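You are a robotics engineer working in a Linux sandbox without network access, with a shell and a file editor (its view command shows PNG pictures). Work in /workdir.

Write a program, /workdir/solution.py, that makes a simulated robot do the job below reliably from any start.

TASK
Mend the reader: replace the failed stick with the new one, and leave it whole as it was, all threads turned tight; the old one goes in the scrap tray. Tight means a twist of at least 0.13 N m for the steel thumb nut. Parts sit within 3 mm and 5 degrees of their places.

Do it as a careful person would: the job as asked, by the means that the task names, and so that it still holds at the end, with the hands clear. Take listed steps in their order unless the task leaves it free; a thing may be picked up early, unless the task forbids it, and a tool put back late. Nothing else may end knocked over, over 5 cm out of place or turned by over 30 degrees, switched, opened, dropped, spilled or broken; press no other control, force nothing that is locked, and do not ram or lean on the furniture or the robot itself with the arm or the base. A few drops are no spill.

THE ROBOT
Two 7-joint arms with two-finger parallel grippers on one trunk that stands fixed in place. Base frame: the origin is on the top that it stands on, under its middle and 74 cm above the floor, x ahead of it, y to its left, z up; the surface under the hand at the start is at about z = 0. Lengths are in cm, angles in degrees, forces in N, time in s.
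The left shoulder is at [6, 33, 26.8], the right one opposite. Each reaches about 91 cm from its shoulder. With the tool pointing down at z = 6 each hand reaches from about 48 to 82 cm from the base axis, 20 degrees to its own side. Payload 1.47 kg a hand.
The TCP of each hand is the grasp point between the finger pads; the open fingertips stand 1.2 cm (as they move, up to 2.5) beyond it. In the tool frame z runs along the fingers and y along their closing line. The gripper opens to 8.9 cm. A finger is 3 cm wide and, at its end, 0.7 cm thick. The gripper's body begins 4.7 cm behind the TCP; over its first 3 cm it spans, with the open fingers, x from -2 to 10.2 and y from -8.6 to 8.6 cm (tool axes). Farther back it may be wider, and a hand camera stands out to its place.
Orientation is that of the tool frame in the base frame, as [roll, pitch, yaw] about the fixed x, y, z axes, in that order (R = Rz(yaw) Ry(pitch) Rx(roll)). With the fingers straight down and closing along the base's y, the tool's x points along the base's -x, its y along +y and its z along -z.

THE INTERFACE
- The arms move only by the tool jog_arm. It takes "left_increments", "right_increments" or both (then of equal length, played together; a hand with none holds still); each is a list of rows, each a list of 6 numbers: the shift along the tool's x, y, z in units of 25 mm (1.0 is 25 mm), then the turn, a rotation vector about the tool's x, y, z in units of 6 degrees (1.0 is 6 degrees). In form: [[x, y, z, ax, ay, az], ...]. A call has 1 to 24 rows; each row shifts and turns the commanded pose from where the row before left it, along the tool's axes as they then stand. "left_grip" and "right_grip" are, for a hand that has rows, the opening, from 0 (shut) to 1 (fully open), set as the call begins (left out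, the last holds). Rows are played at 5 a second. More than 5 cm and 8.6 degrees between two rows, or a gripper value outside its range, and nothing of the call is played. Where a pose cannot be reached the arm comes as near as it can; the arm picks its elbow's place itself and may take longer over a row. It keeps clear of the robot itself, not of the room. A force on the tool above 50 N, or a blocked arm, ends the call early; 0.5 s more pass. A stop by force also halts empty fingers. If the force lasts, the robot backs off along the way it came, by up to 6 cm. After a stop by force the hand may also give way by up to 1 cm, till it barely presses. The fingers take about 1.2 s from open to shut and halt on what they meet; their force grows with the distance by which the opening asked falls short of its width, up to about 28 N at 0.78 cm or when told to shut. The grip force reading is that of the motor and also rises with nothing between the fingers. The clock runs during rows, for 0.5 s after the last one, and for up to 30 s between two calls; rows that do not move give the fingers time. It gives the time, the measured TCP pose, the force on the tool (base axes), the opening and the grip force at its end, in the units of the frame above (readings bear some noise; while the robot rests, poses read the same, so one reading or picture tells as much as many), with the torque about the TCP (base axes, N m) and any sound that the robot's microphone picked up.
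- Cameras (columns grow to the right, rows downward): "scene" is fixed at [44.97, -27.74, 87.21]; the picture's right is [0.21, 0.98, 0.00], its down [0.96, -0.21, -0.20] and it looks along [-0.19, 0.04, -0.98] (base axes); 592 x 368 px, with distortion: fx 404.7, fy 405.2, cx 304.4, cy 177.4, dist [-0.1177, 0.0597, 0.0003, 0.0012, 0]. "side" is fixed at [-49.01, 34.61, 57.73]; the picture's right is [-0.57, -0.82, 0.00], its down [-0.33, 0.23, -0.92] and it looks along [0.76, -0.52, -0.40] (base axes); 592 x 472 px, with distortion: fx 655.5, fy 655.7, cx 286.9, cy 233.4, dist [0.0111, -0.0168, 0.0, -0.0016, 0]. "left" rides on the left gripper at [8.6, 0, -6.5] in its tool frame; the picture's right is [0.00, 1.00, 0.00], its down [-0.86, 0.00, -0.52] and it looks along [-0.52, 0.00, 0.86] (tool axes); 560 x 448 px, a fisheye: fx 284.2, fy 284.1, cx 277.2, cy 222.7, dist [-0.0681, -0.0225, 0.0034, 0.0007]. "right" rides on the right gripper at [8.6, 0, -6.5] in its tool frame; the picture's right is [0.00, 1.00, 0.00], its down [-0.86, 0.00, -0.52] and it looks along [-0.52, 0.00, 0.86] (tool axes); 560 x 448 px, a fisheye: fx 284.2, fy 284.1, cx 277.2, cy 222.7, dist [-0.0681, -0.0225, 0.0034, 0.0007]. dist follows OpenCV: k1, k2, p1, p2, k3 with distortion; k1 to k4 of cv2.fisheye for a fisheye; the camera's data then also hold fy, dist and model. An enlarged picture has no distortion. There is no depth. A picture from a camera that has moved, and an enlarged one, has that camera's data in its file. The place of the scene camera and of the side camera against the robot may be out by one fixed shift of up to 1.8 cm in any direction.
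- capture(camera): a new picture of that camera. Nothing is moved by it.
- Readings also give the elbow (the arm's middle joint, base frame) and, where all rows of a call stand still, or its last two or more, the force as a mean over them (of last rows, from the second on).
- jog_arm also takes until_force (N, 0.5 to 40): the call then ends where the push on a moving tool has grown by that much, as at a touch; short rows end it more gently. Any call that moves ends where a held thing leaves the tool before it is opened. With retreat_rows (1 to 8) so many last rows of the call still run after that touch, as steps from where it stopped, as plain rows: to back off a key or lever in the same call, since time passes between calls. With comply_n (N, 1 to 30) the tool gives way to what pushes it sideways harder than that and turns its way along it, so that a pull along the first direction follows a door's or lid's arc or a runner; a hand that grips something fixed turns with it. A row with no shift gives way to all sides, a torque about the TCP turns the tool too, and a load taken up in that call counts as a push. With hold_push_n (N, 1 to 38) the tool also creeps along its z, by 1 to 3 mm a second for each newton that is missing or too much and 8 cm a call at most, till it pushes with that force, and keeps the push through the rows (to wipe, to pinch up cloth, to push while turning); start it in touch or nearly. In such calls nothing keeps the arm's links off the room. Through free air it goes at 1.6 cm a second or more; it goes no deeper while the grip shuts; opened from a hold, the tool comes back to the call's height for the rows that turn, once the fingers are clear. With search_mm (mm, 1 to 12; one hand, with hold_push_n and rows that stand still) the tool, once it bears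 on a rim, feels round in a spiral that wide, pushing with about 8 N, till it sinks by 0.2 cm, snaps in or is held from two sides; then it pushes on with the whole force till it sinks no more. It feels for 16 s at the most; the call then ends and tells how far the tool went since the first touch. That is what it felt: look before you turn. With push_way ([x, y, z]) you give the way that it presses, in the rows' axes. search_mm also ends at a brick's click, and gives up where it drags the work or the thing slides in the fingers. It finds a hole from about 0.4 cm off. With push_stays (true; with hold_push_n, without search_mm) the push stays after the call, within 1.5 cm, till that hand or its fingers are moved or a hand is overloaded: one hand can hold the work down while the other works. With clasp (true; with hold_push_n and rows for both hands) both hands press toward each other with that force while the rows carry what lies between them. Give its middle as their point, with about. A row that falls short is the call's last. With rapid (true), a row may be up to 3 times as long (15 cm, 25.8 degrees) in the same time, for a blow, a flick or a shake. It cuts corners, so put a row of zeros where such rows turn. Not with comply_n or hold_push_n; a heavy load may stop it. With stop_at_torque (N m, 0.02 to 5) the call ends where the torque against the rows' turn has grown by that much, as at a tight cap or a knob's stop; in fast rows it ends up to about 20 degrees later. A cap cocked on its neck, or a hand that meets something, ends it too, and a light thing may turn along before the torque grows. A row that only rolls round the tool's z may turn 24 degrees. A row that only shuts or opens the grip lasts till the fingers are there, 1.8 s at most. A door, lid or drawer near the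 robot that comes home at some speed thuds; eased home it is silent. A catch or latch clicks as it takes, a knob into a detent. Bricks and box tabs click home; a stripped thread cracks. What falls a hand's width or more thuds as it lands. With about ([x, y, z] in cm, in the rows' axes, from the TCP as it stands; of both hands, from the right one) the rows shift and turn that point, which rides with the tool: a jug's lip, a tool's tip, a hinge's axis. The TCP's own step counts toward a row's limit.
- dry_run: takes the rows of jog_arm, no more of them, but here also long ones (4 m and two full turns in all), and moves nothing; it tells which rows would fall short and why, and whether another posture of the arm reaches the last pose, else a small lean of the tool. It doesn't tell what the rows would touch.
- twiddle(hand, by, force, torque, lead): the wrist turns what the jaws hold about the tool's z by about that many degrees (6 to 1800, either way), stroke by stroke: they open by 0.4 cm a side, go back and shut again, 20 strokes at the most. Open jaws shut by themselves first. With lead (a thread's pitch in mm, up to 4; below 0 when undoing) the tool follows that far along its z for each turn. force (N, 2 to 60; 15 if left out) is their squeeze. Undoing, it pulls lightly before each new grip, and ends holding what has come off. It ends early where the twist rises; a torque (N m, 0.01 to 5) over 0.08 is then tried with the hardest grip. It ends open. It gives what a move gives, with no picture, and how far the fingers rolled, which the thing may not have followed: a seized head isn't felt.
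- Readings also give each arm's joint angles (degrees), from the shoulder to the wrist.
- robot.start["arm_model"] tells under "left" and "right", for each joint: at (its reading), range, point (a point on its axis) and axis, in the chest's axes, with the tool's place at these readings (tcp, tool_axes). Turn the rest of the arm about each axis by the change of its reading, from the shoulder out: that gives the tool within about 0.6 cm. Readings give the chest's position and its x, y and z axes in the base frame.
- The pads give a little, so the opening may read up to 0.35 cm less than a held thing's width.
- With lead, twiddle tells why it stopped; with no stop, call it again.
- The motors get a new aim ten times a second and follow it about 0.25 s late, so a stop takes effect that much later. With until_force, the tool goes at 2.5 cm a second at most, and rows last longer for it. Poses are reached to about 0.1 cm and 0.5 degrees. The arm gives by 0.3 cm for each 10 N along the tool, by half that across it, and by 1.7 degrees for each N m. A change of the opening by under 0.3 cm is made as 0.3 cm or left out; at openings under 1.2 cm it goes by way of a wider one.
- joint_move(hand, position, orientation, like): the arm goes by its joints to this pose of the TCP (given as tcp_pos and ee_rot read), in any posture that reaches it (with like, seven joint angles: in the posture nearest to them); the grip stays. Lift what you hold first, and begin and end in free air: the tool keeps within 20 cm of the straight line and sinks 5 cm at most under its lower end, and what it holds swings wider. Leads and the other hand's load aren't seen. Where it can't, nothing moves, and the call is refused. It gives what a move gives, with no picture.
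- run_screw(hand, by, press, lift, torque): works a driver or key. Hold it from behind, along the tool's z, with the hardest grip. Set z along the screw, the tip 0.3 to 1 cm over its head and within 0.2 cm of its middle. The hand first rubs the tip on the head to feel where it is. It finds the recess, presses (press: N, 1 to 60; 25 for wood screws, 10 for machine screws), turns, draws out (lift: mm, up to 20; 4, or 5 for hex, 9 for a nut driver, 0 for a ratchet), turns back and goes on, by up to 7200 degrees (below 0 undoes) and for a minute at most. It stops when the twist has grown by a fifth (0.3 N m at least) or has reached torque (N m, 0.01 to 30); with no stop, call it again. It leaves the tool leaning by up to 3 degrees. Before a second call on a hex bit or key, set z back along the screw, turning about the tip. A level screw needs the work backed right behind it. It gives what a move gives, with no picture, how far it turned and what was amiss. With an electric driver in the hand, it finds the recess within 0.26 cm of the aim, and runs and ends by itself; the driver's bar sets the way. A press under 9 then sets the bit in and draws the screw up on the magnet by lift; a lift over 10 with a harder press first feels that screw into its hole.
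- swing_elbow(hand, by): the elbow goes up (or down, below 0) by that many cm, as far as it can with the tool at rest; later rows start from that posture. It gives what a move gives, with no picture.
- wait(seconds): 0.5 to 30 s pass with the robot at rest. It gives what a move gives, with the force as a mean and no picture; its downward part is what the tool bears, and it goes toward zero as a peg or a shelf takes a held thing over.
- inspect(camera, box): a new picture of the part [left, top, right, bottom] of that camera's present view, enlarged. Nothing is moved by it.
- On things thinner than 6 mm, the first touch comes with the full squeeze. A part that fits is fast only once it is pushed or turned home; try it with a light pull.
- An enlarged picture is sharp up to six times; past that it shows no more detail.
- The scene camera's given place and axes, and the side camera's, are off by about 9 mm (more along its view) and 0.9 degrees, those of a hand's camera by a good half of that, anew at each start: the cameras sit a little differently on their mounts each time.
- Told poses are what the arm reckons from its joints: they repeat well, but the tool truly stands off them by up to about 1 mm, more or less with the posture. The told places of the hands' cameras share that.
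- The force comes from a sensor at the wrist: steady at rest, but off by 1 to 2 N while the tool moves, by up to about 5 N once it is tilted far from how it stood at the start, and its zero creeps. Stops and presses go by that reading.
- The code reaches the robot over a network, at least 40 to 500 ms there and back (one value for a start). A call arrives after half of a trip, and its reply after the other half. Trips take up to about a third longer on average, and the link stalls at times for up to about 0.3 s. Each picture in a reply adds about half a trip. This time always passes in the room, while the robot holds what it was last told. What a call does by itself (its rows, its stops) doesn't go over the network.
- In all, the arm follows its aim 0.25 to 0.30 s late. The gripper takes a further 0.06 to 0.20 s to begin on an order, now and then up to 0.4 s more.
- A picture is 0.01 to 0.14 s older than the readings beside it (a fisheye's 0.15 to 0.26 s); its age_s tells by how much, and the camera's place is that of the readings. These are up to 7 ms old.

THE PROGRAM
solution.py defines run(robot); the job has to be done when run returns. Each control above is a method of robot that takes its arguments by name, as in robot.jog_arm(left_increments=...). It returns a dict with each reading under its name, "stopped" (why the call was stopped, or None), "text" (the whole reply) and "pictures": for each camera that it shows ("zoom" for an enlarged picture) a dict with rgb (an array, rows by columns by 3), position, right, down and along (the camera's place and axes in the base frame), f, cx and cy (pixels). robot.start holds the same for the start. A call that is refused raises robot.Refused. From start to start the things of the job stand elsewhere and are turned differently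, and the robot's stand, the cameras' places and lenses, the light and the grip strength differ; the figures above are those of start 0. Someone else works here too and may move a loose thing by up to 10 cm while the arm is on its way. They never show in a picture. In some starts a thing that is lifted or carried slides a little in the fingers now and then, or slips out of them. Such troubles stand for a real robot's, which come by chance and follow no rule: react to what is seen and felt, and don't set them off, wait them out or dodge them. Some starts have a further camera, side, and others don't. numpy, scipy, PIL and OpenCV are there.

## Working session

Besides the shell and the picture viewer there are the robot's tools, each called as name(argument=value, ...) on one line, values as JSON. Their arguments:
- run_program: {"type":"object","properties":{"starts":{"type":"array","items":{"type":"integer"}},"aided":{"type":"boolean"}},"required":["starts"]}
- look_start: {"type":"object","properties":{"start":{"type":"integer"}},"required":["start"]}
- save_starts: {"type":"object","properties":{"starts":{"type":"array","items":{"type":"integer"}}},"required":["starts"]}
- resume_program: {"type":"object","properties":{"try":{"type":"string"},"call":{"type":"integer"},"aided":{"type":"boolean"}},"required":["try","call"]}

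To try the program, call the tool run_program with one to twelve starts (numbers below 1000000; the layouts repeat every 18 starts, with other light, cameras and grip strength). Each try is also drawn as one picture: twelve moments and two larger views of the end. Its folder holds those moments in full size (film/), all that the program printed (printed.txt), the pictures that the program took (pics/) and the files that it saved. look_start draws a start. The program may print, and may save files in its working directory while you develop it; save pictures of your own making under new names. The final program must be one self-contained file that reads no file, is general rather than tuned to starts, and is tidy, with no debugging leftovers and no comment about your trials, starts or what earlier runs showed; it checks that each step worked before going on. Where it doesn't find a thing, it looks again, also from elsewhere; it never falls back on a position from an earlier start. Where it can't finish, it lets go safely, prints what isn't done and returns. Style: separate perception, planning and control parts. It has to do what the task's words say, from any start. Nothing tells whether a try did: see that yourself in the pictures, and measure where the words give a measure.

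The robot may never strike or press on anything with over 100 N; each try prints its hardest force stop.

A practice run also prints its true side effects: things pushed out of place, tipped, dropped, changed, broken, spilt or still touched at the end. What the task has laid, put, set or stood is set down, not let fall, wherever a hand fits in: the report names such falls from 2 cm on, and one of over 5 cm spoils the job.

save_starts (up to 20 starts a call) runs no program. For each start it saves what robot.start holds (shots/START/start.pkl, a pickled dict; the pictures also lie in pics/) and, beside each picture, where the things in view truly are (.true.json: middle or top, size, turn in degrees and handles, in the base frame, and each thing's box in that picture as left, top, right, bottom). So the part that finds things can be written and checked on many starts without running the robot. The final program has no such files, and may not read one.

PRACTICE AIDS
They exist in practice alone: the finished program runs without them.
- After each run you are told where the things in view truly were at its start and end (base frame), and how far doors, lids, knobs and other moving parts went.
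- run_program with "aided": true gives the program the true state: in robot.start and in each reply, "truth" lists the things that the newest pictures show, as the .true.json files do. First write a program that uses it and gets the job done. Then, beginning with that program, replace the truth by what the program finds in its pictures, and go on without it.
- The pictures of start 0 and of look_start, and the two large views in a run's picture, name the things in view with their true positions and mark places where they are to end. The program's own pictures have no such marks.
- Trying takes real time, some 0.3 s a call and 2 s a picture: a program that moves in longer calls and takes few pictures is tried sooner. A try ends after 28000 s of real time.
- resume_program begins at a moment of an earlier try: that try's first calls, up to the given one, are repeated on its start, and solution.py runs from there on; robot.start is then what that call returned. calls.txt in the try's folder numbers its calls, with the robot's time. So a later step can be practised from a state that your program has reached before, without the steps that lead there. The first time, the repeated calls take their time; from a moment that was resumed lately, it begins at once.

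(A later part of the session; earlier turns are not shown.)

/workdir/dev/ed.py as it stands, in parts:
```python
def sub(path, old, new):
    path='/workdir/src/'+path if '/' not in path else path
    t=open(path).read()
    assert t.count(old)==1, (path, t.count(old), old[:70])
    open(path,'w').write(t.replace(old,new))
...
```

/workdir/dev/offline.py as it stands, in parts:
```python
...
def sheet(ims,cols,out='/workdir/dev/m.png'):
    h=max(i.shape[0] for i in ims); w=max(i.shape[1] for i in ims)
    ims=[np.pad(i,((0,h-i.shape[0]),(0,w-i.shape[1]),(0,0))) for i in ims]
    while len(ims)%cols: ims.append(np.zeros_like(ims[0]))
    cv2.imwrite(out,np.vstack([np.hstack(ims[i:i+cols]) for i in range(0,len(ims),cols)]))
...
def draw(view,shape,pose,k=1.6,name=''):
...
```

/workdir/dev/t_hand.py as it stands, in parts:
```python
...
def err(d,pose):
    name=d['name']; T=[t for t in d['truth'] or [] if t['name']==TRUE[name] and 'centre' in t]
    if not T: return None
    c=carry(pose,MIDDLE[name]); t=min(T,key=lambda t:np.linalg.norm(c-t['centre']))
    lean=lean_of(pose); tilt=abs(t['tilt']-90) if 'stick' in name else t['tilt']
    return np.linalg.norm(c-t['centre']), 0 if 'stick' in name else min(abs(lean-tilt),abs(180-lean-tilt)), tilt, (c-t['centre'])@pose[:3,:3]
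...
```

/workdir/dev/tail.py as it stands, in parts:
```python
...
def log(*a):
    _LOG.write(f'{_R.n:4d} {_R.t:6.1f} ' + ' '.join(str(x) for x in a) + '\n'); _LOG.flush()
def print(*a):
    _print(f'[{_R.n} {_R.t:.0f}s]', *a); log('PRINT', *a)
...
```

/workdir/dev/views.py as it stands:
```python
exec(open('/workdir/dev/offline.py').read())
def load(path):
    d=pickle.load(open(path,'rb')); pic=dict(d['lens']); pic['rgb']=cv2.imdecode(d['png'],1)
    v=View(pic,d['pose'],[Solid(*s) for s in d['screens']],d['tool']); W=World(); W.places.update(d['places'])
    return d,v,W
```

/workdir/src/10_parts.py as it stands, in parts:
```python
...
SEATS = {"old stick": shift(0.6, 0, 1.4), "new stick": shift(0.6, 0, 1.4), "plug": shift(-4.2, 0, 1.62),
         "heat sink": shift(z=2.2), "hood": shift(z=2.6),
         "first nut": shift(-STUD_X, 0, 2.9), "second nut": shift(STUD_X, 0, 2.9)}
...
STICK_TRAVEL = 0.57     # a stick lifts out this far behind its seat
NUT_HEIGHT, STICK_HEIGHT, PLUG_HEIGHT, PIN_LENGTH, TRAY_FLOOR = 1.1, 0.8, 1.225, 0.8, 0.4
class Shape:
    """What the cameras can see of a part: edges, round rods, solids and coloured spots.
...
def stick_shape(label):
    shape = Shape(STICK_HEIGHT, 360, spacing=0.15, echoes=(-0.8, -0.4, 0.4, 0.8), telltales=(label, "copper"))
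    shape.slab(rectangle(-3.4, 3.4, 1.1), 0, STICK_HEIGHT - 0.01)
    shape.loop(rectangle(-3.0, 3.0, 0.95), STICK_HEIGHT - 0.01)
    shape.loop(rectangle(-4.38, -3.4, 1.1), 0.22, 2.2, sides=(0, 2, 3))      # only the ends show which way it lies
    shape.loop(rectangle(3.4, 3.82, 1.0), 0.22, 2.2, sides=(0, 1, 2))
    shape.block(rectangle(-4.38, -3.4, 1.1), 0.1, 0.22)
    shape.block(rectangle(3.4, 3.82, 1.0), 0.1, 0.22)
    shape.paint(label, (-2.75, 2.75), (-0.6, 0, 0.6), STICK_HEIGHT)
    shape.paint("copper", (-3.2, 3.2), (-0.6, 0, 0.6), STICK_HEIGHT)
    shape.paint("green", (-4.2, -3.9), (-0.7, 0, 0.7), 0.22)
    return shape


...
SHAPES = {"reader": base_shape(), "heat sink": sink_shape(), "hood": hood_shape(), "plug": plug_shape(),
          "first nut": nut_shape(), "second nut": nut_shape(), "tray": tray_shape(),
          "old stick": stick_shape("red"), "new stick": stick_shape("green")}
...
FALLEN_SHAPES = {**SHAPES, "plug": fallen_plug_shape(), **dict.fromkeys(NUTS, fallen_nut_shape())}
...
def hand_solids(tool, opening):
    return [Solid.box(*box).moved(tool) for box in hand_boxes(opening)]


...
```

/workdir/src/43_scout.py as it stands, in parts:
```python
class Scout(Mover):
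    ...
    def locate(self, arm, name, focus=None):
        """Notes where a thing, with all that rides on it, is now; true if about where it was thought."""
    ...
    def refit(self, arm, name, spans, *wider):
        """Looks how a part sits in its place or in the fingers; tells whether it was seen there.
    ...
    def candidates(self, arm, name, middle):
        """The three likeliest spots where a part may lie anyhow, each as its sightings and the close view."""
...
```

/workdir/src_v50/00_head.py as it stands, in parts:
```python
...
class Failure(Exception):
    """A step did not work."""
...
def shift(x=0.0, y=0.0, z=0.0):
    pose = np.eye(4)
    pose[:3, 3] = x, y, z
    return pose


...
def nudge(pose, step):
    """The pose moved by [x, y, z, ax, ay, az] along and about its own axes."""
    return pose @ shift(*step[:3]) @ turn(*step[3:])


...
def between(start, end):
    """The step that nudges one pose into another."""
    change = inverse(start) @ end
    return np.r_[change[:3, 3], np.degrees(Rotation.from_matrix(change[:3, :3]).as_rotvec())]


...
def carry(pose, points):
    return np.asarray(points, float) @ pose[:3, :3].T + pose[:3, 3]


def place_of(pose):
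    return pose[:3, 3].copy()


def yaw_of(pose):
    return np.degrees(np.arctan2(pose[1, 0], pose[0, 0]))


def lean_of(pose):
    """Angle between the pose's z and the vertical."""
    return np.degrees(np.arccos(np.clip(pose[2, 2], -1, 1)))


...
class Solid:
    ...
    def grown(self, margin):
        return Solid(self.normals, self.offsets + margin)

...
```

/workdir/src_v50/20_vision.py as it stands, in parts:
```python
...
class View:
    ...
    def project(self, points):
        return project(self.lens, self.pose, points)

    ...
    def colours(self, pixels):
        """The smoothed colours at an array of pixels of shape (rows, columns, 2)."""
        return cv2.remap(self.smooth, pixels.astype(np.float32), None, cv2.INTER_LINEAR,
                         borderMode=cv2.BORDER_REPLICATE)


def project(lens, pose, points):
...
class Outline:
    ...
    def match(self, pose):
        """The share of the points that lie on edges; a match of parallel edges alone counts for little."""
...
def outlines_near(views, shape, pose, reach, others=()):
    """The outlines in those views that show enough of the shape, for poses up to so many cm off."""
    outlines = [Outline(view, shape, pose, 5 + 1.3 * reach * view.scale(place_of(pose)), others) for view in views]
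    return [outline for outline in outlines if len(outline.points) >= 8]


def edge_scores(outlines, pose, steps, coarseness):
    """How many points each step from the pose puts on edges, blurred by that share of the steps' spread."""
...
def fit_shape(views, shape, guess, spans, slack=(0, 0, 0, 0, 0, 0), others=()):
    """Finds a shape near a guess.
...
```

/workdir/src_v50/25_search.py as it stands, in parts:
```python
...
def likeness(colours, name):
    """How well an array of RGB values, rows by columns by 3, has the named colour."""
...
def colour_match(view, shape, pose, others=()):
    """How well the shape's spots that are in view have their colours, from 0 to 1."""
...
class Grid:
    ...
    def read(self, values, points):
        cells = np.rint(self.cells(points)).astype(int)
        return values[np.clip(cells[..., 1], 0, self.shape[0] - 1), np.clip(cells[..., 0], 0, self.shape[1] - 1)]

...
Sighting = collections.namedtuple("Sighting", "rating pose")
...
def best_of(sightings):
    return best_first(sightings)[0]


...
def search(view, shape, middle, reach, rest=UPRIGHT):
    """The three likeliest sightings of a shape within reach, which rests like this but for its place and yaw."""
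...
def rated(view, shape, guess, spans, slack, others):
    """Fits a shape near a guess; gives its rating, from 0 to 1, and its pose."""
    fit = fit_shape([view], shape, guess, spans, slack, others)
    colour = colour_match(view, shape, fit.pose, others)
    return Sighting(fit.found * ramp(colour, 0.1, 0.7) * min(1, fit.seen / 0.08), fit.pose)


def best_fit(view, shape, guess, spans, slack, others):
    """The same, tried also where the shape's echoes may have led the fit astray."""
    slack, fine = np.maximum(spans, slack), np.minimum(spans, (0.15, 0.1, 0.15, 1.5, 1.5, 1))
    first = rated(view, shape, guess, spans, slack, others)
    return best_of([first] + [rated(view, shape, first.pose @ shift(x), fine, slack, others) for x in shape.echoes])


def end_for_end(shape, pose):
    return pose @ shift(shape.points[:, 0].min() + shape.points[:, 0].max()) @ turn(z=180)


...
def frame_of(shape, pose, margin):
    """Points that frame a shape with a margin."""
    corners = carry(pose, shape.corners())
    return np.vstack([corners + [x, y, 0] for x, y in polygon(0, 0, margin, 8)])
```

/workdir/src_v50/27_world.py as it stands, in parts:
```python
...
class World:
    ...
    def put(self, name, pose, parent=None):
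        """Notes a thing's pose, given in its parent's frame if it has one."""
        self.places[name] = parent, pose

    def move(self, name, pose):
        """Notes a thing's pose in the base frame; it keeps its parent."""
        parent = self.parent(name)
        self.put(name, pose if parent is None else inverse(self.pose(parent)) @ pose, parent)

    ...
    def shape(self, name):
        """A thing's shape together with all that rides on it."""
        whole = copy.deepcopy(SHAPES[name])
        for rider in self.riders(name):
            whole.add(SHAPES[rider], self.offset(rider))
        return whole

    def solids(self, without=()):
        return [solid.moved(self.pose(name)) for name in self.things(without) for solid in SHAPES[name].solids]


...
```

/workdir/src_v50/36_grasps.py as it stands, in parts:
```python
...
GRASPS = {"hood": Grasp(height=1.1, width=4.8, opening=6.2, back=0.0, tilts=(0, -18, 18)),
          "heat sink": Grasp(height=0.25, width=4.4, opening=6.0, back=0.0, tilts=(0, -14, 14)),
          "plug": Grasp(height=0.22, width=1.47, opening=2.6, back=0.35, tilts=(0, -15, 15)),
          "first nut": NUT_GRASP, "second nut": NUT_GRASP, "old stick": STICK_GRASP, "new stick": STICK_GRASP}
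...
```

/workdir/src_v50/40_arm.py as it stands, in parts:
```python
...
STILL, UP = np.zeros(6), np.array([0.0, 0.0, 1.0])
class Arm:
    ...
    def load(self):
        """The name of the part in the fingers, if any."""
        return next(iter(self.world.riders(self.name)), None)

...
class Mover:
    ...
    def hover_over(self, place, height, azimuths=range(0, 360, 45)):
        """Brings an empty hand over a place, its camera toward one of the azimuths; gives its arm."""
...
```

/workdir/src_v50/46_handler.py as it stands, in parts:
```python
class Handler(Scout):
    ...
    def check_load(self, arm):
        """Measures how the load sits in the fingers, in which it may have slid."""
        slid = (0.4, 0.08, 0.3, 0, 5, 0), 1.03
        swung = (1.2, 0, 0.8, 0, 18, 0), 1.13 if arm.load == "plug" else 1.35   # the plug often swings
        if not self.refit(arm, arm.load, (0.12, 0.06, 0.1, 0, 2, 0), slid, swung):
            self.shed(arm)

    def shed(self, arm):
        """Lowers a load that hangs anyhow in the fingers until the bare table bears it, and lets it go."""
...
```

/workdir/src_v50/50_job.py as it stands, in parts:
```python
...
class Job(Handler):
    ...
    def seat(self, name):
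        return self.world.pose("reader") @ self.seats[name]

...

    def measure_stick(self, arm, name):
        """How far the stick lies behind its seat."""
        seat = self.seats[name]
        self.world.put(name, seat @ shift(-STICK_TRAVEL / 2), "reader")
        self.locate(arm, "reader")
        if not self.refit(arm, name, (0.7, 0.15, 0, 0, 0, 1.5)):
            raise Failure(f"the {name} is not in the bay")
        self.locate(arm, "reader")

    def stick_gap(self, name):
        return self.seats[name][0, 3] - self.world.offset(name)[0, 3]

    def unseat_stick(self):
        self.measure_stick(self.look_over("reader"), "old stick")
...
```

View /workdir/dev/m.png

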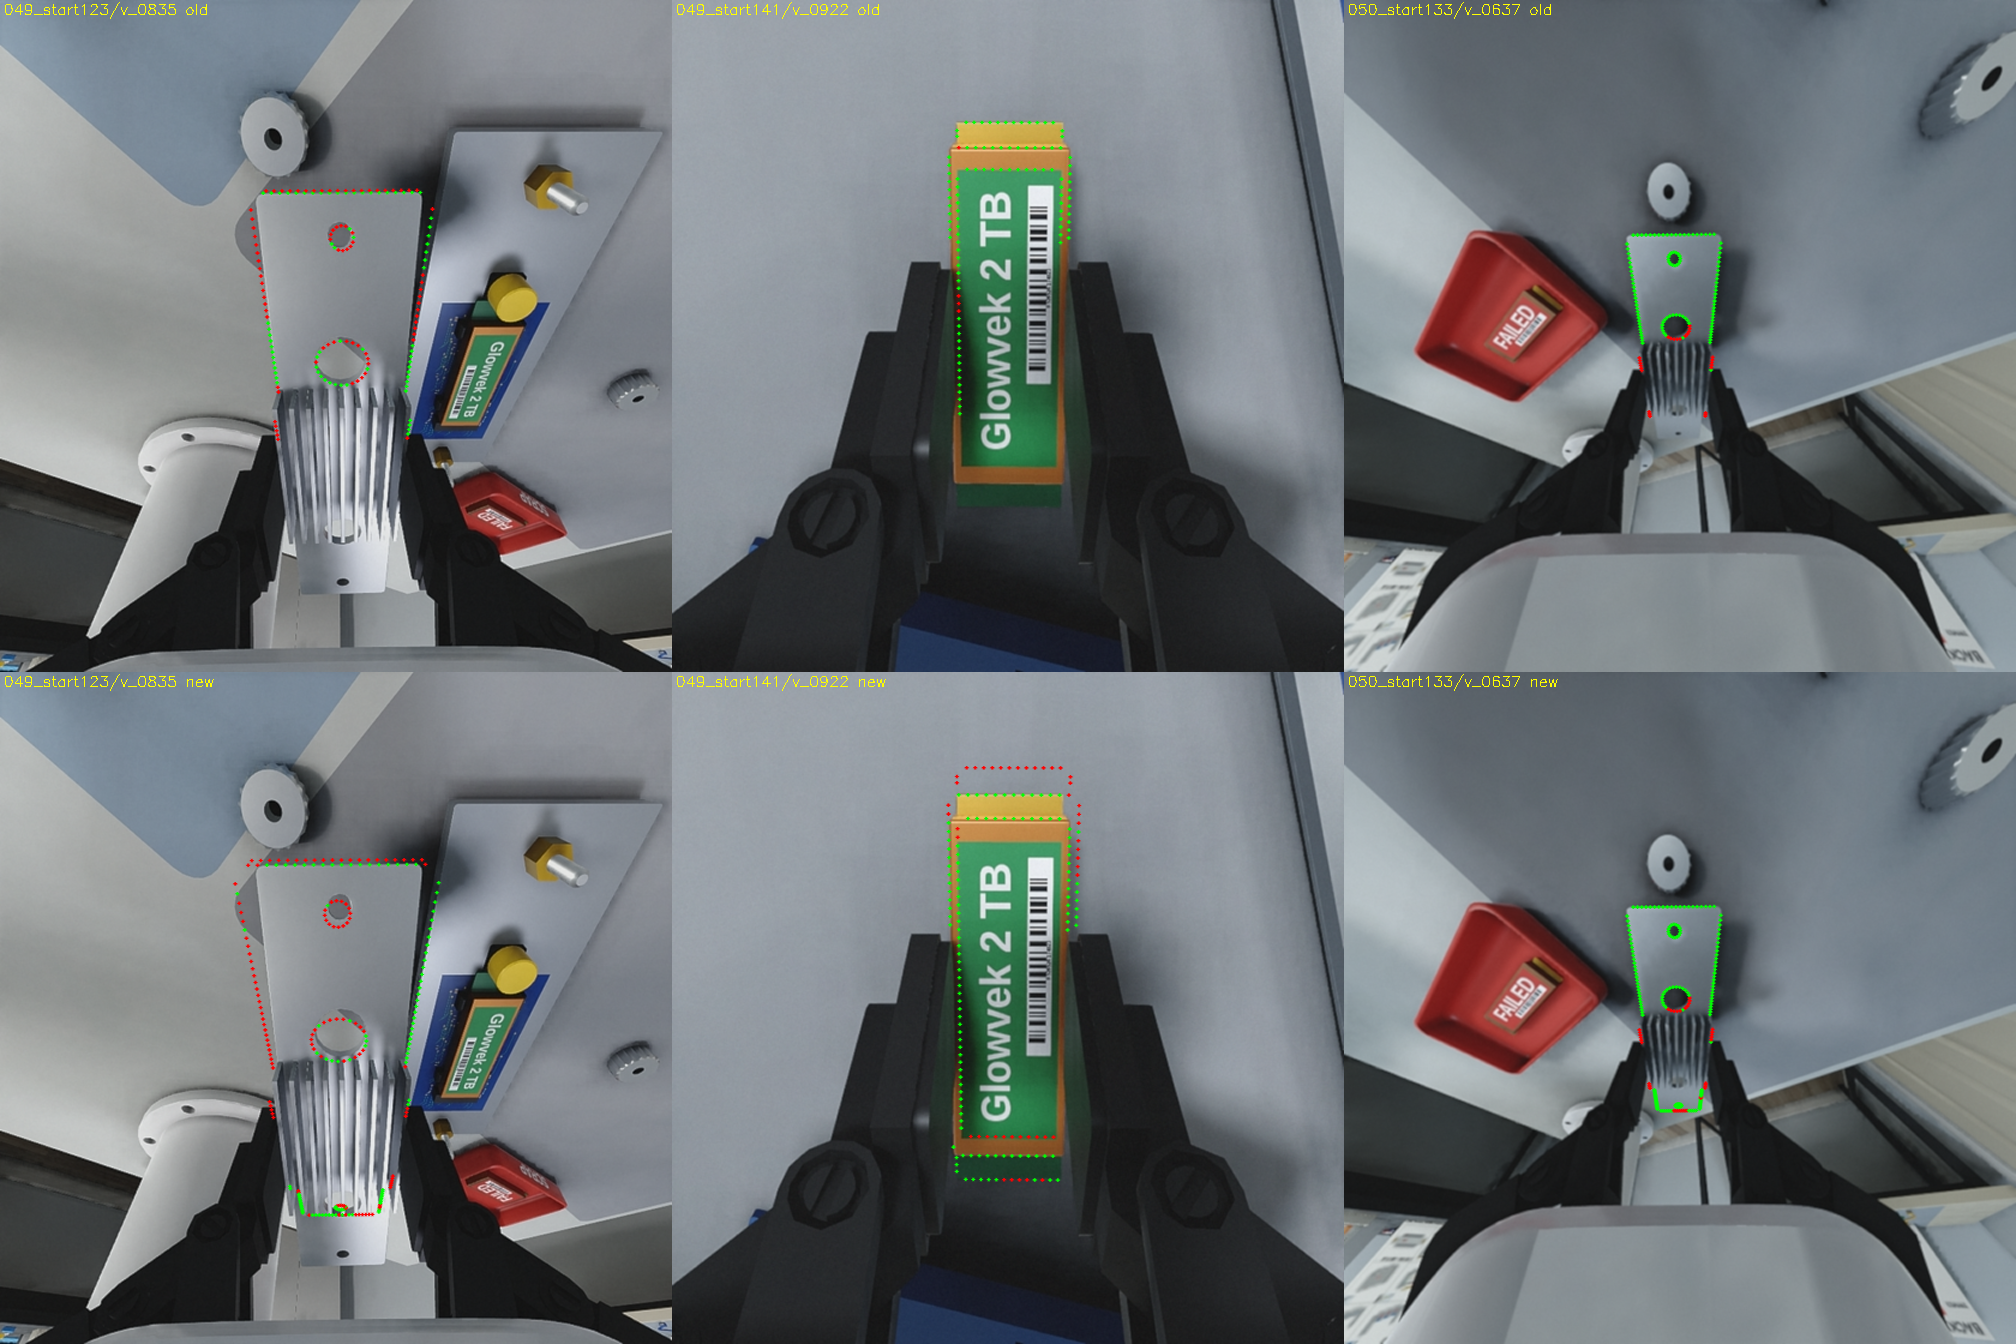

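```bash
cd /workdir && cat > /tmp/s5.py <<'E'
__name__='x'; exec(open('/workdir/dev/t_hand.py').read())
Z=np.zeros(6); slid=(0.4,0.08,0.3,0,5,0); T=(0.4,0.08,0.4,0,6,0)
V={'still':(Z,(0.12,0.06,0.1,0,2,0)),'narrowy':(Z,slid),'wide':(Z,(1.2,0,0.8,0,18,0))}
X={(x,p):((x,0,0,0,p,0),T) for x in (-0.5,0,0.5) for p in (-14,0,14) if x or p}
def cases():
    out=[]
    for f in sorted(glob.glob('/workdir/runs/04[3-9]_*/log.txt')+glob.glob('/workdir/runs/05*/log.txt')):
        last=-9
        for l in open(f):
            m=re.match(r' *(\d+) .* REFIT (.*) on (left|right) (\w+) rating ([\d.]+) moved \[(.*?)\]',l)
            if m:
                n=int(m.group(1)); p=os.path.dirname(f)+f'/v_{n:04d}.pkl'
                mv=np.abs(np.array(m.group(6).split(),float))
                if n>last+1 and os.path.exists(p) and (float(m.group(5))<0.88 or mv[:3].max()>.2 or mv[4]>3) and not('049_start141' in p and n>1400): out.append(p)
                last=n
    return out
def trial(p):
    d,v,W=load(p); name=d['name']; shape=SHAPES[name]; others=W.solids(without=[name]); guess=d['guess']
    if lean_of(guess)>30: shape=FALLEN_SHAPES[name]
    slack=(0.03,0.03,0.03,0.3,0.3,0.3*bool(shape.repeat)); res={'guess':(0,err(d,guess))}
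    if res['guess'][1] is None: return None
    v.screens=[s.grown(0.15) for s in hand_solids(v.tool,GRASPS[name].width)[:8]]
    for k,(st,sp) in list(V.items())+list(X.items()):
        if k in X and max(res['still'][0],res['narrowy'][0])>0.91: break
        t=time.process_time(); r,pose=best_fit(v,shape,nudge(guess,st),sp,slack,others); res[k]=(r,err(d,pose),between(guess,pose),time.process_time()-t)
    return p,name,res
import __main__; __main__.trial=trial; trial.__module__='__main__'
from multiprocessing import Pool
C=cases(); print(len(C),flush=True)
with Pool(2) as P: R=[r for r in P.map(trial,C,4) if r]
pickle.dump(R,open('/tmp/hand4.pkl','wb'))
E
cat > /tmp/h7.py <<'E'
import pickle,numpy as np,collections,sys
np.set_printoptions(precision=2,suppress=True,linewidth=200)
R=pickle.load(open('/tmp/hand4.pkl','rb'))
def stats(tag,prefs,show=False):
    bad=collections.Counter(); none=collections.Counter(); E=collections.defaultdict(list)
    for p,name,res in R:
        g=name.split()[-1]
        c=[(res[k][0]/(m[g=='plug'] if isinstance(m,tuple) else m),i,k) for i,(k,m) in enumerate(prefs.items()) if k in res and res[k][0]>.52]
        if not c: none[g]+=1; continue
        k=max(c)[2]; e=res[k][1]; E[g].append(e[0])
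        if e[0]>.25 or e[1]>(2.5 if g in('sink','hood') else 6):
            bad[g]+=1
            if show: print('  ',p[14:-4],g,k,'guess',np.round(res['guess'][1][:2],2),*[f'{a}:{res[a][0]:.2f}/{res[a][1][0]:.2f}/{res[a][1][1]:.0f}' for a in sorted(prefs,key=lambda a:-res.get(a,[0])[0])[:4] if a in res],f'| picked {res[k][0]:.2f}/{e[0]:.2f}/{e[1]:.0f}')
    print(tag,'none',dict(none),'bad',dict(bad),{n:(len(e),round(float(np.percentile(e,90)),2)) for n,e in sorted(E.items())})
B={'still':1,'narrowy':1.03,'wide':(1.35,1.13)}
stats('base',B)
all8=[(x,p) for x in (-0.5,0,0.5) for p in (-14,0,14) if x or p]
for m in ((1.35,1.13),(1.2,1.13),(1.13,1.13),(1.2,1.2)):
    for t,keys in (('8',all8),('cross',[k for k in all8 if not(k[0] and k[1])]),('6',[k for k in all8 if k[0]])):
        stats(f'{m} {t}',{**B,'wide':m,**dict.fromkeys(keys,m)})
        stats(f'{m} {t} nowide',{'still':1,'narrowy':1.03,**dict.fromkeys(keys,m)})
E
time python3 /tmp/s5.py && python3 /tmp/h7.py
```

```text
101
base none {'plug': 1} bad {'plug': 2, 'sink': 2, 'stick': 2} {'hood': (14, 0.09), 'nut': (4, 0.11), 'plug': (37, 0.18), 'sink': (11, 0.32), 'stick': (34, 0.12)}
(1.35, 1.13) 8 none {} bad {'plug': 5, 'stick': 1, 'sink': 1} {'hood': (14, 0.09), 'nut': (4, 0.11), 'plug': (38, 0.24), 'sink': (11, 0.16), 'stick': (34, 0.12)}
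(1.35, 1.13) 8 nowide none {'hood': 1} bad {'plug': 5, 'hood': 1, 'stick': 1, 'sink': 1} {'hood': (13, 0.11), 'nut': (4, 0.11), 'plug': (38, 0.26), 'sink': (11, 0.16), 'stick': (34, 0.12)}
(1.35, 1.13) cross none {} bad {'plug': 4, 'stick': 1, 'sink': 1} {'hood': (14, 0.09), 'nut': (4, 0.11), 'plug': (38, 0.21), 'sink': (11, 0.16), 'stick': (34, 0.12)}
(1.35, 1.13) cross nowide none {'hood': 1} bad {'plug': 4, 'hood': 1, 'stick': 1, 'sink': 1} {'hood': (13, 0.11), 'nut': (4, 0.11), 'plug': (38, 0.21), 'sink': (11, 0.16), 'stick': (34, 0.12)}
(1.35, 1.13) 6 none {} bad {'plug': 5, 'stick': 1, 'sink': 1} {'hood': (14, 0.09), 'nut': (4, 0.11), 'plug': (38, 0.25), 'sink': (11, 0.16), 'stick': (34, 0.12)}
(1.35, 1.13) 6 nowide none {'hood': 1} bad {'plug': 5, 'hood': 1, 'stick': 1, 'sink': 1} {'hood': (13, 0.11), 'nut': (4, 0.11), 'plug': (38, 0.25), 'sink': (11, 0.16), 'stick': (34, 0.12)}
(1.2, 1.13) 8 none {} bad {'plug': 5, 'stick': 1} {'hood': (14, 0.09), 'nut': (4, 0.11), 'plug': (38, 0.24), 'sink': (11, 0.1), 'stick': (34, 0.12)}
(1.2, 1.13) 8 nowide none {'hood': 1} bad {'plug': 5, 'hood': 1, 'stick': 1} {'hood': (13, 0.11), 'nut': (4, 0.11), 'plug': (38, 0.26), 'sink': (11, 0.1), 'stick': (34, 0.12)}
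(1.2, 1.13) cross none {} bad {'plug': 4, 'stick': 1} {'hood': (14, 0.09), 'nut': (4, 0.11), 'plug': (38, 0.21), 'sink': (11, 0.1), 'stick': (34, 0.12)}
(1.2, 1.13) cross nowide none {'hood': 1} bad {'plug': 4, 'hood': 1, 'stick': 1} {'hood': (13, 0.11), 'nut': (4, 0.11), 'plug': (38, 0.21), 'sink': (11, 0.1), 'stick': (34, 0.12)}
(1.2, 1.13) 6 none {} bad {'plug': 5, 'stick': 1} {'hood': (14, 0.09), 'nut': (4, 0.11), 'plug': (38, 0.25), 'sink': (11, 0.1), 'stick': (34, 0.12)}
(1.2, 1.13) 6 nowide none {'hood': 1} bad {'plug': 5, 'hood': 1, 'stick': 1} {'hood': (13, 0.11), 'nut': (4, 0.11), 'plug': (38, 0.25), 'sink': (11, 0.1), 'stick': (34, 0.12)}
(1.13, 1.13) 8 none {} bad {'plug': 5} {'hood': (14, 0.09), 'nut': (4, 0.11), 'plug': (38, 0.24), 'sink': (11, 0.1), 'stick': (34, 0.11)}
(1.13, 1.13) 8 nowide none {'hood': 1} bad {'plug': 5, 'hood': 1} {'hood': (13, 0.11), 'nut': (4, 0.11), 'plug': (38, 0.26), 'sink': (11, 0.1), 'stick': (34, 0.11)}
(1.13, 1.13) cross none {} bad {'plug': 4, 'stick': 1} {'hood': (14, 0.09), 'nut': (4, 0.11), 'plug': (38, 0.21), 'sink': (11, 0.1), 'stick': (34, 0.12)}
(1.13, 1.13) cross nowide none {'hood': 1} bad {'plug': 4, 'hood': 1, 'stick': 1} {'hood': (13, 0.11), 'nut': (4, 0.11), 'plug': (38, 0.21), 'sink': (11, 0.1), 'stick': (34, 0.12)}
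(1.13, 1.13) 6 none {} bad {'plug': 5} {'hood': (14, 0.09), 'nut': (4, 0.11), 'plug': (38, 0.25), 'sink': (11, 0.1), 'stick': (34, 0.11)}
(1.13, 1.13) 6 nowide none {'hood': 1} bad {'plug': 5, 'hood': 1} {'hood': (13, 0.11), 'nut': (4, 0.11), 'plug': (38, 0.25), 'sink': (11, 0.1), 'stick': (34, 0.11)}
(1.2, 1.2) 8 none {} bad {'plug': 4, 'stick': 1} {'hood': (14, 0.09), 'nut': (4, 0.11), 'plug': (38, 0.21), 'sink': (11, 0.1), 'stick': (34, 0.12)}
(1.2, 1.2) 8 nowide none {'hood': 1} bad {'plug': 4, 'hood': 1, 'stick': 1} {'hood': (13, 0.11), 'nut': (4, 0.11), 'plug': (38, 0.21), 'sink': (11, 0.1), 'stick': (34, 0.12)}
(1.2, 1.2) cross none {} bad {'plug': 4, 'stick': 1} {'hood': (14, 0.09), 'nut': (4, 0.11), 'plug': (38, 0.21), 'sink': (11, 0.1), 'stick': (34, 0.12)}
(1.2, 1.2) cross nowide none {'hood': 1} bad {'plug': 4, 'hood': 1, 'stick': 1} {'hood': (13, 0.11), 'nut': (4, 0.11), 'plug': (38, 0.21), 'sink': (11, 0.1), 'stick': (34, 0.12)}
(1.2, 1.2) 6 none {} bad {'plug': 3, 'stick': 1} {'hood': (14, 0.09), 'nut': (4, 0.11), 'plug': (38, 0.19), 'sink': (11, 0.1), 'stick': (34, 0.12)}
(1.2, 1.2) 6 nowide none {'hood': 1} bad {'plug': 3, 'hood': 1, 'stick': 1} {'hood': (13, 0.11), 'nut': (4, 0.11), 'plug': (38, 0.19), 'sink': (11, 0.1), 'stick': (34, 0.12)}
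real	2m9.803s
user	4m11.133s
sys	0m4.226s
```

```bash
cd /workdir && python3 - <<'E'
exec(open('/workdir/dev/ed.py').read())
between('43_scout.py','    def refit(self, arm, name, spans, *wider):','    def candidates(','''    def refit(self, arm, name, spans, *wider):
        """Looks how a part sits in its place or in the fingers; tells whether it was seen there.

        spans: how far to search.
        wider: further searches, each as its middle, its spans and the margin by which its fit has to be better.
        """
        guess, others = self.world.pose(name), self.world.solids(without=[name])
        shape = FALLEN_SHAPES[name] if name in self.fallen else SHAPES[name]
        view = self.view(arm, frame_of(shape, guess, 0.7))
        slack, best = (0.03, 0.03, 0.03, 0.3, 0.3, 0.3 * bool(shape.repeat)), Sighting(0.0, None)
        for middle, each, margin in ((STILL, spans, 1), *wider):
            if best.rating * margin < 1:
                rating, pose = best_fit(view, shape, nudge(guess, middle), each, slack, others)
                best = best_of([best, Sighting(rating / margin * (rating > self.SURE), pose)])
        if best.rating:
            self.world.move(name, best.pose)
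        return bool(best.rating)

''')
between('46_handler.py','    def check_load(self, arm):','    def shed(','''    def check_load(self, arm):
        """Measures how the load sits in the fingers, in which it may have slid or swung."""
        wider = [(STILL, (0.4, 0.08, 0.3, 0, 5, 0), 1.03), (STILL, (1.2, 0, 0.8, 0, 18, 0), 1.13)]
        if SHAPES[arm.load].repeat:     # its many like edges can lead one wide search astray
            wider += [((x, 0, 0, 0, pitch, 0), (0.4, 0.08, 0.4, 0, 6, 0), 1.13)
                      for x in (-0.5, 0.5) for pitch in (-14, 0, 14)]
        if not self.refit(arm, arm.load, (0.12, 0.06, 0.1, 0, 2, 0), *wider):
            self.shed(arm)

''')
E
cat > /tmp/m1.py <<'E'
exec(open('/workdir/dev/views.py').read())
d,v,W=load('/workdir/runs/050_start146/v_0399.pkl')
name='old stick'; shape=SHAPES[name]; others=W.solids(without=[name]); guess=d['guess']; print(d['spans'])
slack=(0.03,0.03,0.03,0.3,0.3,0.3)
true=W.pose('reader')@SEATS[name]
ims=[]
for tag,g,sp in (('run',guess,d['spans'][0]),('true',true,(0.1,0.1,0,0,0,1))):
    r,p=best_fit(v,shape,g,sp,slack,others); f=fit_shape([v],shape,p,np.zeros(6),slack,others)
    print(tag,round(r,2),between(true,p),'found',round(f.found,2),'seen',round(f.seen,2),'colour',colour_match(v,shape,p,others))
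    for c,s in shape.spots.items():
        pts=carry(p,s+[0,0,.02]); col=v.colours(v.project(pts)[None]); print(' ',c,likeness(col,c)[0],cv2.cvtColor(col/255,cv2.COLOR_RGB2HSV)[0].tolist() if 0 else np.round(cv2.cvtColor(col/255,cv2.COLOR_RGB2HSV)[0],2).tolist())
    ims.append(draw(v,shape,p,1.3,tag))
sheet(ims,2)
E
python3 /tmp/m1.py
```

```text
((0.7, 0.15, 0, 0, 0, 1.5),)
run 0.14 [-0.39 -0.01 -0.   -0.06 -0.01  0.14] found 0.63 seen 0.91 colour 0.23870887
  red [0.  0.  0.  0.  0.3 1. ] [[26.200000762939453, 0.5, 0.49000000953674316], [25.170000076293945, 0.5099999904632568, 0.47999998927116394], [27.0, 0.5099999904632568, 0.4699999988079071], [154.19000244140625, 0.019999999552965164, 0.800000011920929], [8.369999885559082, 0.27000001072883606, 0.699999988079071], [2.940000057220459, 0.6399999856948853, 0.5600000023841858]]
  copper [0. 0. 0. 0. 0. 0.] [[145.88999938964844, 0.4699999988079071, 0.33000001311302185], [144.80999755859375, 0.44999998807907104, 0.3100000023841858], [147.19000244140625, 0.4300000071525574, 0.3199999928474426], [3.700000047683716, 0.7599999904632568, 0.6000000238418579], [3.4800000190734863, 0.75, 0.6000000238418579], [3.4600000381469727, 0.7699999809265137, 0.5799999833106995]]
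  green [0. 0. 0. 1. 1. 1.] [[190.1699981689453, 0.07000000029802322, 0.5299999713897705], [210.05999755859375, 0.1599999964237213, 0.12999999523162842], [179.86000061035156, 0.03999999910593033, 0.1599999964237213], [146.8699951171875, 0.5099999904632568, 0.3400000035762787], [148.08999633789062, 0.47999998927116394, 0.3499999940395355], [147.66000366210938, 0.4699999988079071, 0.36000001430511475]]
true 1.0 [ 0.02 -0.02 -0.01 -0.03 -0.08  0.17] found 1.0 seen 0.88 colour 1.0
  red [1. 1. 1. 1. 1. 1.] [[3.3399999141693115, 0.7200000286102295, 0.5600000023841858], [3.319999933242798, 0.7200000286102295, 0.5600000023841858], [2.819999933242798, 0.7300000190734863, 0.550000011920929], [3.7799999713897705, 0.7300000190734863, 0.6000000238418579], [2.809999942779541, 0.75, 0.6000000238418579], [3.109999895095825, 0.7699999809265137, 0.5799999833106995]]
  copper [1. 1. 1. 1. 1. 1.] [[26.75, 0.49000000953674316, 0.5], [25.899999618530273, 0.5, 0.47999998927116394], [26.600000381469727, 0.5199999809265137, 0.4699999988079071], [27.290000915527344, 0.5099999904632568, 0.4699999988079071], [26.5, 0.5299999713897705, 0.4300000071525574], [26.899999618530273, 0.5400000214576721, 0.3700000047683716]]
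  green [1. 1. 1. 1. 1. 1.] [[146.1199951171875, 0.5099999904632568, 0.3499999940395355], [147.39999389648438, 0.47999998927116394, 0.36000001430511475], [146.27000427246094, 0.46000000834465027, 0.3700000047683716], [144.92999267578125, 0.49000000953674316, 0.3199999928474426], [148.22999572753906, 0.4699999988079071, 0.33000001311302185], [147.86000061035156, 0.46000000834465027, 0.3499999940395355]]
```

View /workdir/dev/m.png

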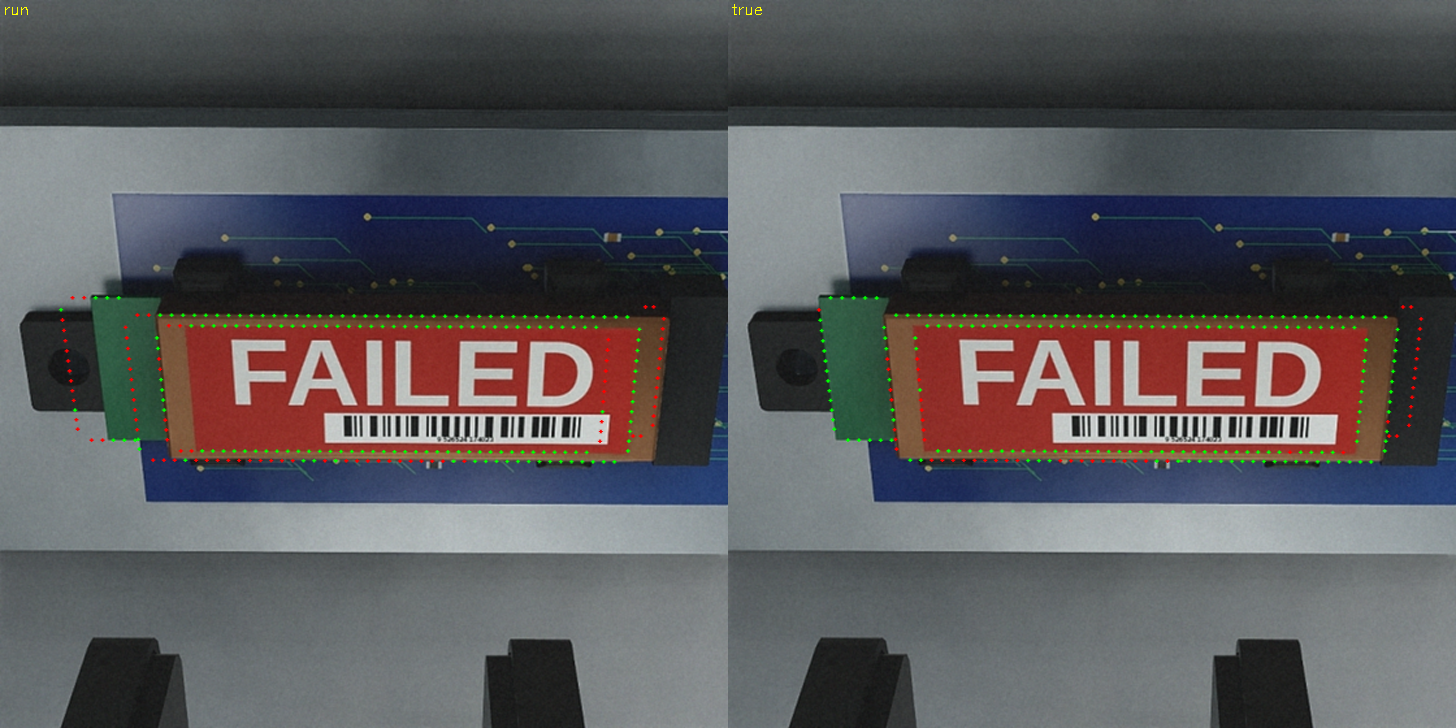

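```bash
cd /workdir && cat > /tmp/m2.py <<'E'
exec(open('/workdir/dev/views.py').read())
d,v,W=load('/workdir/runs/050_start146/v_0399.pkl')
name='old stick'; shape=SHAPES[name]; others=W.solids(without=[name]); guess=d['guess']; spans=d['spans'][0]
slack=np.maximum(spans,(0.03,0.03,0.03,0.3,0.3,0.3))
true=W.pose('reader')@SEATS[name]
first=rated(v,shape,guess,spans,slack,others); print('first',first.rating,between(true,first.pose))
for fx in (0.15,0.22):
  for x in shape.echoes:
    r=rated(v,shape,first.pose@shift(x),np.minimum(spans,(fx,0.1,0.15,1.5,1.5,1)),slack,others); print(fx,x,round(r.rating,2),between(true,r.pose))
o=outlines_near([v],shape,guess,0.9,others); xs=np.linspace(-.7,.7,17)
st=np.zeros((17,6)); st[:,0]=xs
print(np.round(xs+between(true,guess)[0],2)); print(edge_scores(o,guess,st,0.1).round())
E
python3 /tmp/m2.py
```

```text
first 0.0 [-0.99 -0.01 -0.   -0.02 -0.01 -0.  ]
0.15 -0.8 0.02 [-1.78 -0.01  0.01 -0.06 -0.03 -0.13]
0.15 -0.4 0.01 [-1.42 -0.01  0.   -0.06 -0.03 -0.13]
0.15 0.4 0.0 [-0.71 -0.01  0.   -0.07 -0.    0.05]
0.15 0.8 0.14 [-0.39 -0.01 -0.   -0.06 -0.01  0.14]
0.22 -0.8 0.0 [-1.98 -0.01 -0.   -0.03 -0.03 -0.23]
0.22 -0.4 0.01 [-1.42 -0.01  0.   -0.06 -0.04 -0.09]
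0.22 0.4 0.0 [-0.71 -0.01  0.   -0.07 -0.01  0.03]
0.22 0.8 1.0 [ 0.02 -0.02 -0.02 -0.06 -0.09  0.17]
[-0.99 -0.9  -0.81 -0.72 -0.64 -0.55 -0.46 -0.37 -0.29 -0.2  -0.11 -0.02  0.06  0.15  0.24  0.33  0.41]
[143. 126. 134. 125. 125. 123. 120. 135. 124. 121. 122. 132. 136. 119. 119. 119. 132.]
```

```bash
cd /workdir && python3 - <<'E'
exec(open('/workdir/dev/ed.py').read())
between('25_search.py','def best_fit(','def end_for_end(','''def best_fit(view, shape, guess, spans, slack, others):
    """The same, tried also where the shape's echoes may have led the fit astray."""
    slack, fine = np.maximum(spans, slack), np.minimum(spans, (0.22, 0.1, 0.15, 1.5, 1.5, 1))
    first = rated(view, shape, guess, spans, slack, others)
    echoes = [x for x in shape.echoes if abs(x) < 1 or abs(x + between(guess, first.pose)[0]) < spans[0]]
    return best_of([first] + [rated(view, shape, first.pose @ shift(x), fine, slack, others) for x in echoes])


''')
sub('10_parts.py','''    shape = Shape(STICK_HEIGHT, 360, spacing=0.15, echoes=(-0.8, -0.4, 0.4, 0.8), telltales=(label, "copper"))''','''    echoes = [0.4 * k for k in range(-4, 5) if k]
    shape = Shape(STICK_HEIGHT, 360, spacing=0.15, echoes=echoes, telltales=(label, "copper"))''')
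between('50_job.py','    def measure_stick(self, arm, name):','    def stick_gap(','''    def measure_stick(self, arm, name):
        """Looks how far the stick lies behind its seat, if need be also from other sides."""
        self.world.put(name, self.seats[name] @ shift(-STICK_TRAVEL / 2), "reader")
        for height in (None, 12, 17):
            if height:
                arm = self.hover_over(place_of(self.seat(name)), height, yaw_of(arm.pose) + np.arange(60, 301, 40))
            self.locate(arm, "reader")
            if self.refit(arm, name, (0.7, 0.15, 0, 0, 0, 1.5)):
                self.locate(arm, "reader")
                return
        raise Failure(f"the {name} is not in the bay")

''')
E
python3 /tmp/m1.py | grep -E "^(run|true)"; grep -n "STOP" runs/050_start133/log.txt | cut -c1-60,200-330 | tail -8; grep -n "joint" runs/050_start133/log.txt | cut -c1-200 | tail
```

```text
run 1.0 [ 0.02 -0.02 -0.02 -0.06 -0.09  0.16] found 1.0 seen 0.88 colour 1.0
true 1.0 [ 0.02 -0.02 -0.01 -0.03 -0.08  0.17] found 1.0 seen 0.88 colour 1.0
947: 607 1236.8   jog_a r 15 [-0.07 -0.01  1.32  0.03  0.04 ht hand): the force on the tool changed by as much as was asked; the commanded pose now l
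954: 610 1243.7   jog_a r 23 [-24.61  10.73  -1.1   -0.62   STOP stopped in row 16 (right hand): the held thing left the tool; the commanded pose is now the measured one
1019: 640 1322.8   jog_a l 17 [-0.04 -0.08  1.59  0.09  0.64ft hand): the force on the tool changed by as much as was asked; the commanded pose now li
1032: 648 1340.5   jog_a l 8 [-0.28 -0.02  2.43 -0.09  0.05 hand): the force on the tool changed by as much as was asked; the commanded pose now li
1045: 656 1357.0   jog_a l 16 [-0.22  0.1   1.47 -0.09  0.43 hand): the force on the tool changed by as much as was asked; the commanded pose now li
1058: 664 1373.3   jog_a l 15 [-0.22  0.02  1.3   0.    0.05(left hand): the force on the tool changed by as much as was asked; the commanded pose now li
1072: 673 1397.4   jog_a l 17 [-0.1  -0.07  1.51 -0.16  0.74ft hand): the force on the tool changed by as much as was asked; the commanded pose now li
1184: 681 1417.7   jog_a l 24 [-1.76 -0.01  9.16 -0.   -0.  2]  STOP stopped in row 24 (left hand): the force on the tool changed by as much as was asked; the commanded pose now l
732: 493  990.1   joint l 1 [0. 0. 0. 0. 0. 0.] -> [-35.59, 57.01, 34.02] [179.9, 0.1, 150.1] F [0.4, -0.4, -0.1] T [0.08, 0.05, -0.02] w 3.2 q [-138    0  -12   98    0   82    0]  
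741: 497 1001.2   joint r 1 [0. 0. 0. 0. 0. 0.] -> [42.7, -10.13, 34.05] [180.0, 0.2, -63.7] F [0.3, -0.3, -0.1] T [0.06, 0.08, -0.01] w 0.0 q [ 29  -9   2 108   1  81  95]  
752: 502 1015.6   joint l 1 [0. 0. 0. 0. 0. 0.] -> [36.98, -3.62, 34.0] [179.8, 0.1, 116.5] F [0.1, -0.3, 0.0] T [0.05, 0.02, -0.01] w 3.2 q [ 58   0  -8  98   0  81 166]  
796: 533 1072.4   joint r 1 [0. 0. 0. 0. 0. 0.] -> [-35.64, -56.95, 34.01] [-179.8, 0.1, -150.0] F [0.8, -0.5, -0.4] T [0.09, 0.16, -0.01] w 0.0 q [-138    0  -12   98    0   82    0]  
908: 586 1184.5   joint l 1 [0. 0. 0. 0. 0. 0.] -> [-35.63, 56.95, 34.04] [-179.9, 0.0, 150.0] F [-0.1, -0.3, -0.2] T [0.08, -0.02, -0.02] w 6.05 q [-141    0   -9   98    0   82    0]  
917: 590 1196.0   joint r 1 [0. 0. 0. 0. 0. 0.] -> [27.9, -3.11, 33.97] [179.7, -0.2, -60.0] F [0.9, 0.1, -0.1] T [0.01, 0.17, -0.02] w 6.0 q [ 52 -21   1 119   0  82 113]  
979: 621 1266.8   joint r 1 [0. 0. 0. 0. 0. 0.] -> [37.79, -16.23, 33.97] [-179.8, -0.1, -155.1] F [1.1, -0.1, -0.2] T [0.0, 0.19, -0.02] w 6.0 q [  83  -33  -40  120  -21   87 -156]  
991: 625 1285.2   joint r 1 [0. 0. 0. 0. 0. 0.] -> [-35.63, -56.92, 33.99] [-180.0, 0.2, -150.1] F [0.8, 0.0, -0.4] T [0.0, 0.16, -0.02] w 6.0 q [-119    1  -32   98    0   82    0]  
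1000: 629 1296.8   joint l 1 [0. 0. 0. 0. 0. 0.] -> [31.4, -7.74, 33.97] [-179.9, 0.1, -63.6] F [0.2, -0.2, -0.5] T [0.06, 0.01, -0.02] w 6.05 q [46  0 12 98  0 82 -5]  
1192: 686 1432.3   joint l 1 [0. 0. 0. 0. 0. 0.] -> [-35.49, 57.11, 33.97] [-179.9, 0.1, 150.2] F [0.2, -0.4, -0.4] T [0.1, 0.01, -0.02] w 6.0 q [-138    0  -12   98    0   82    0]  
```

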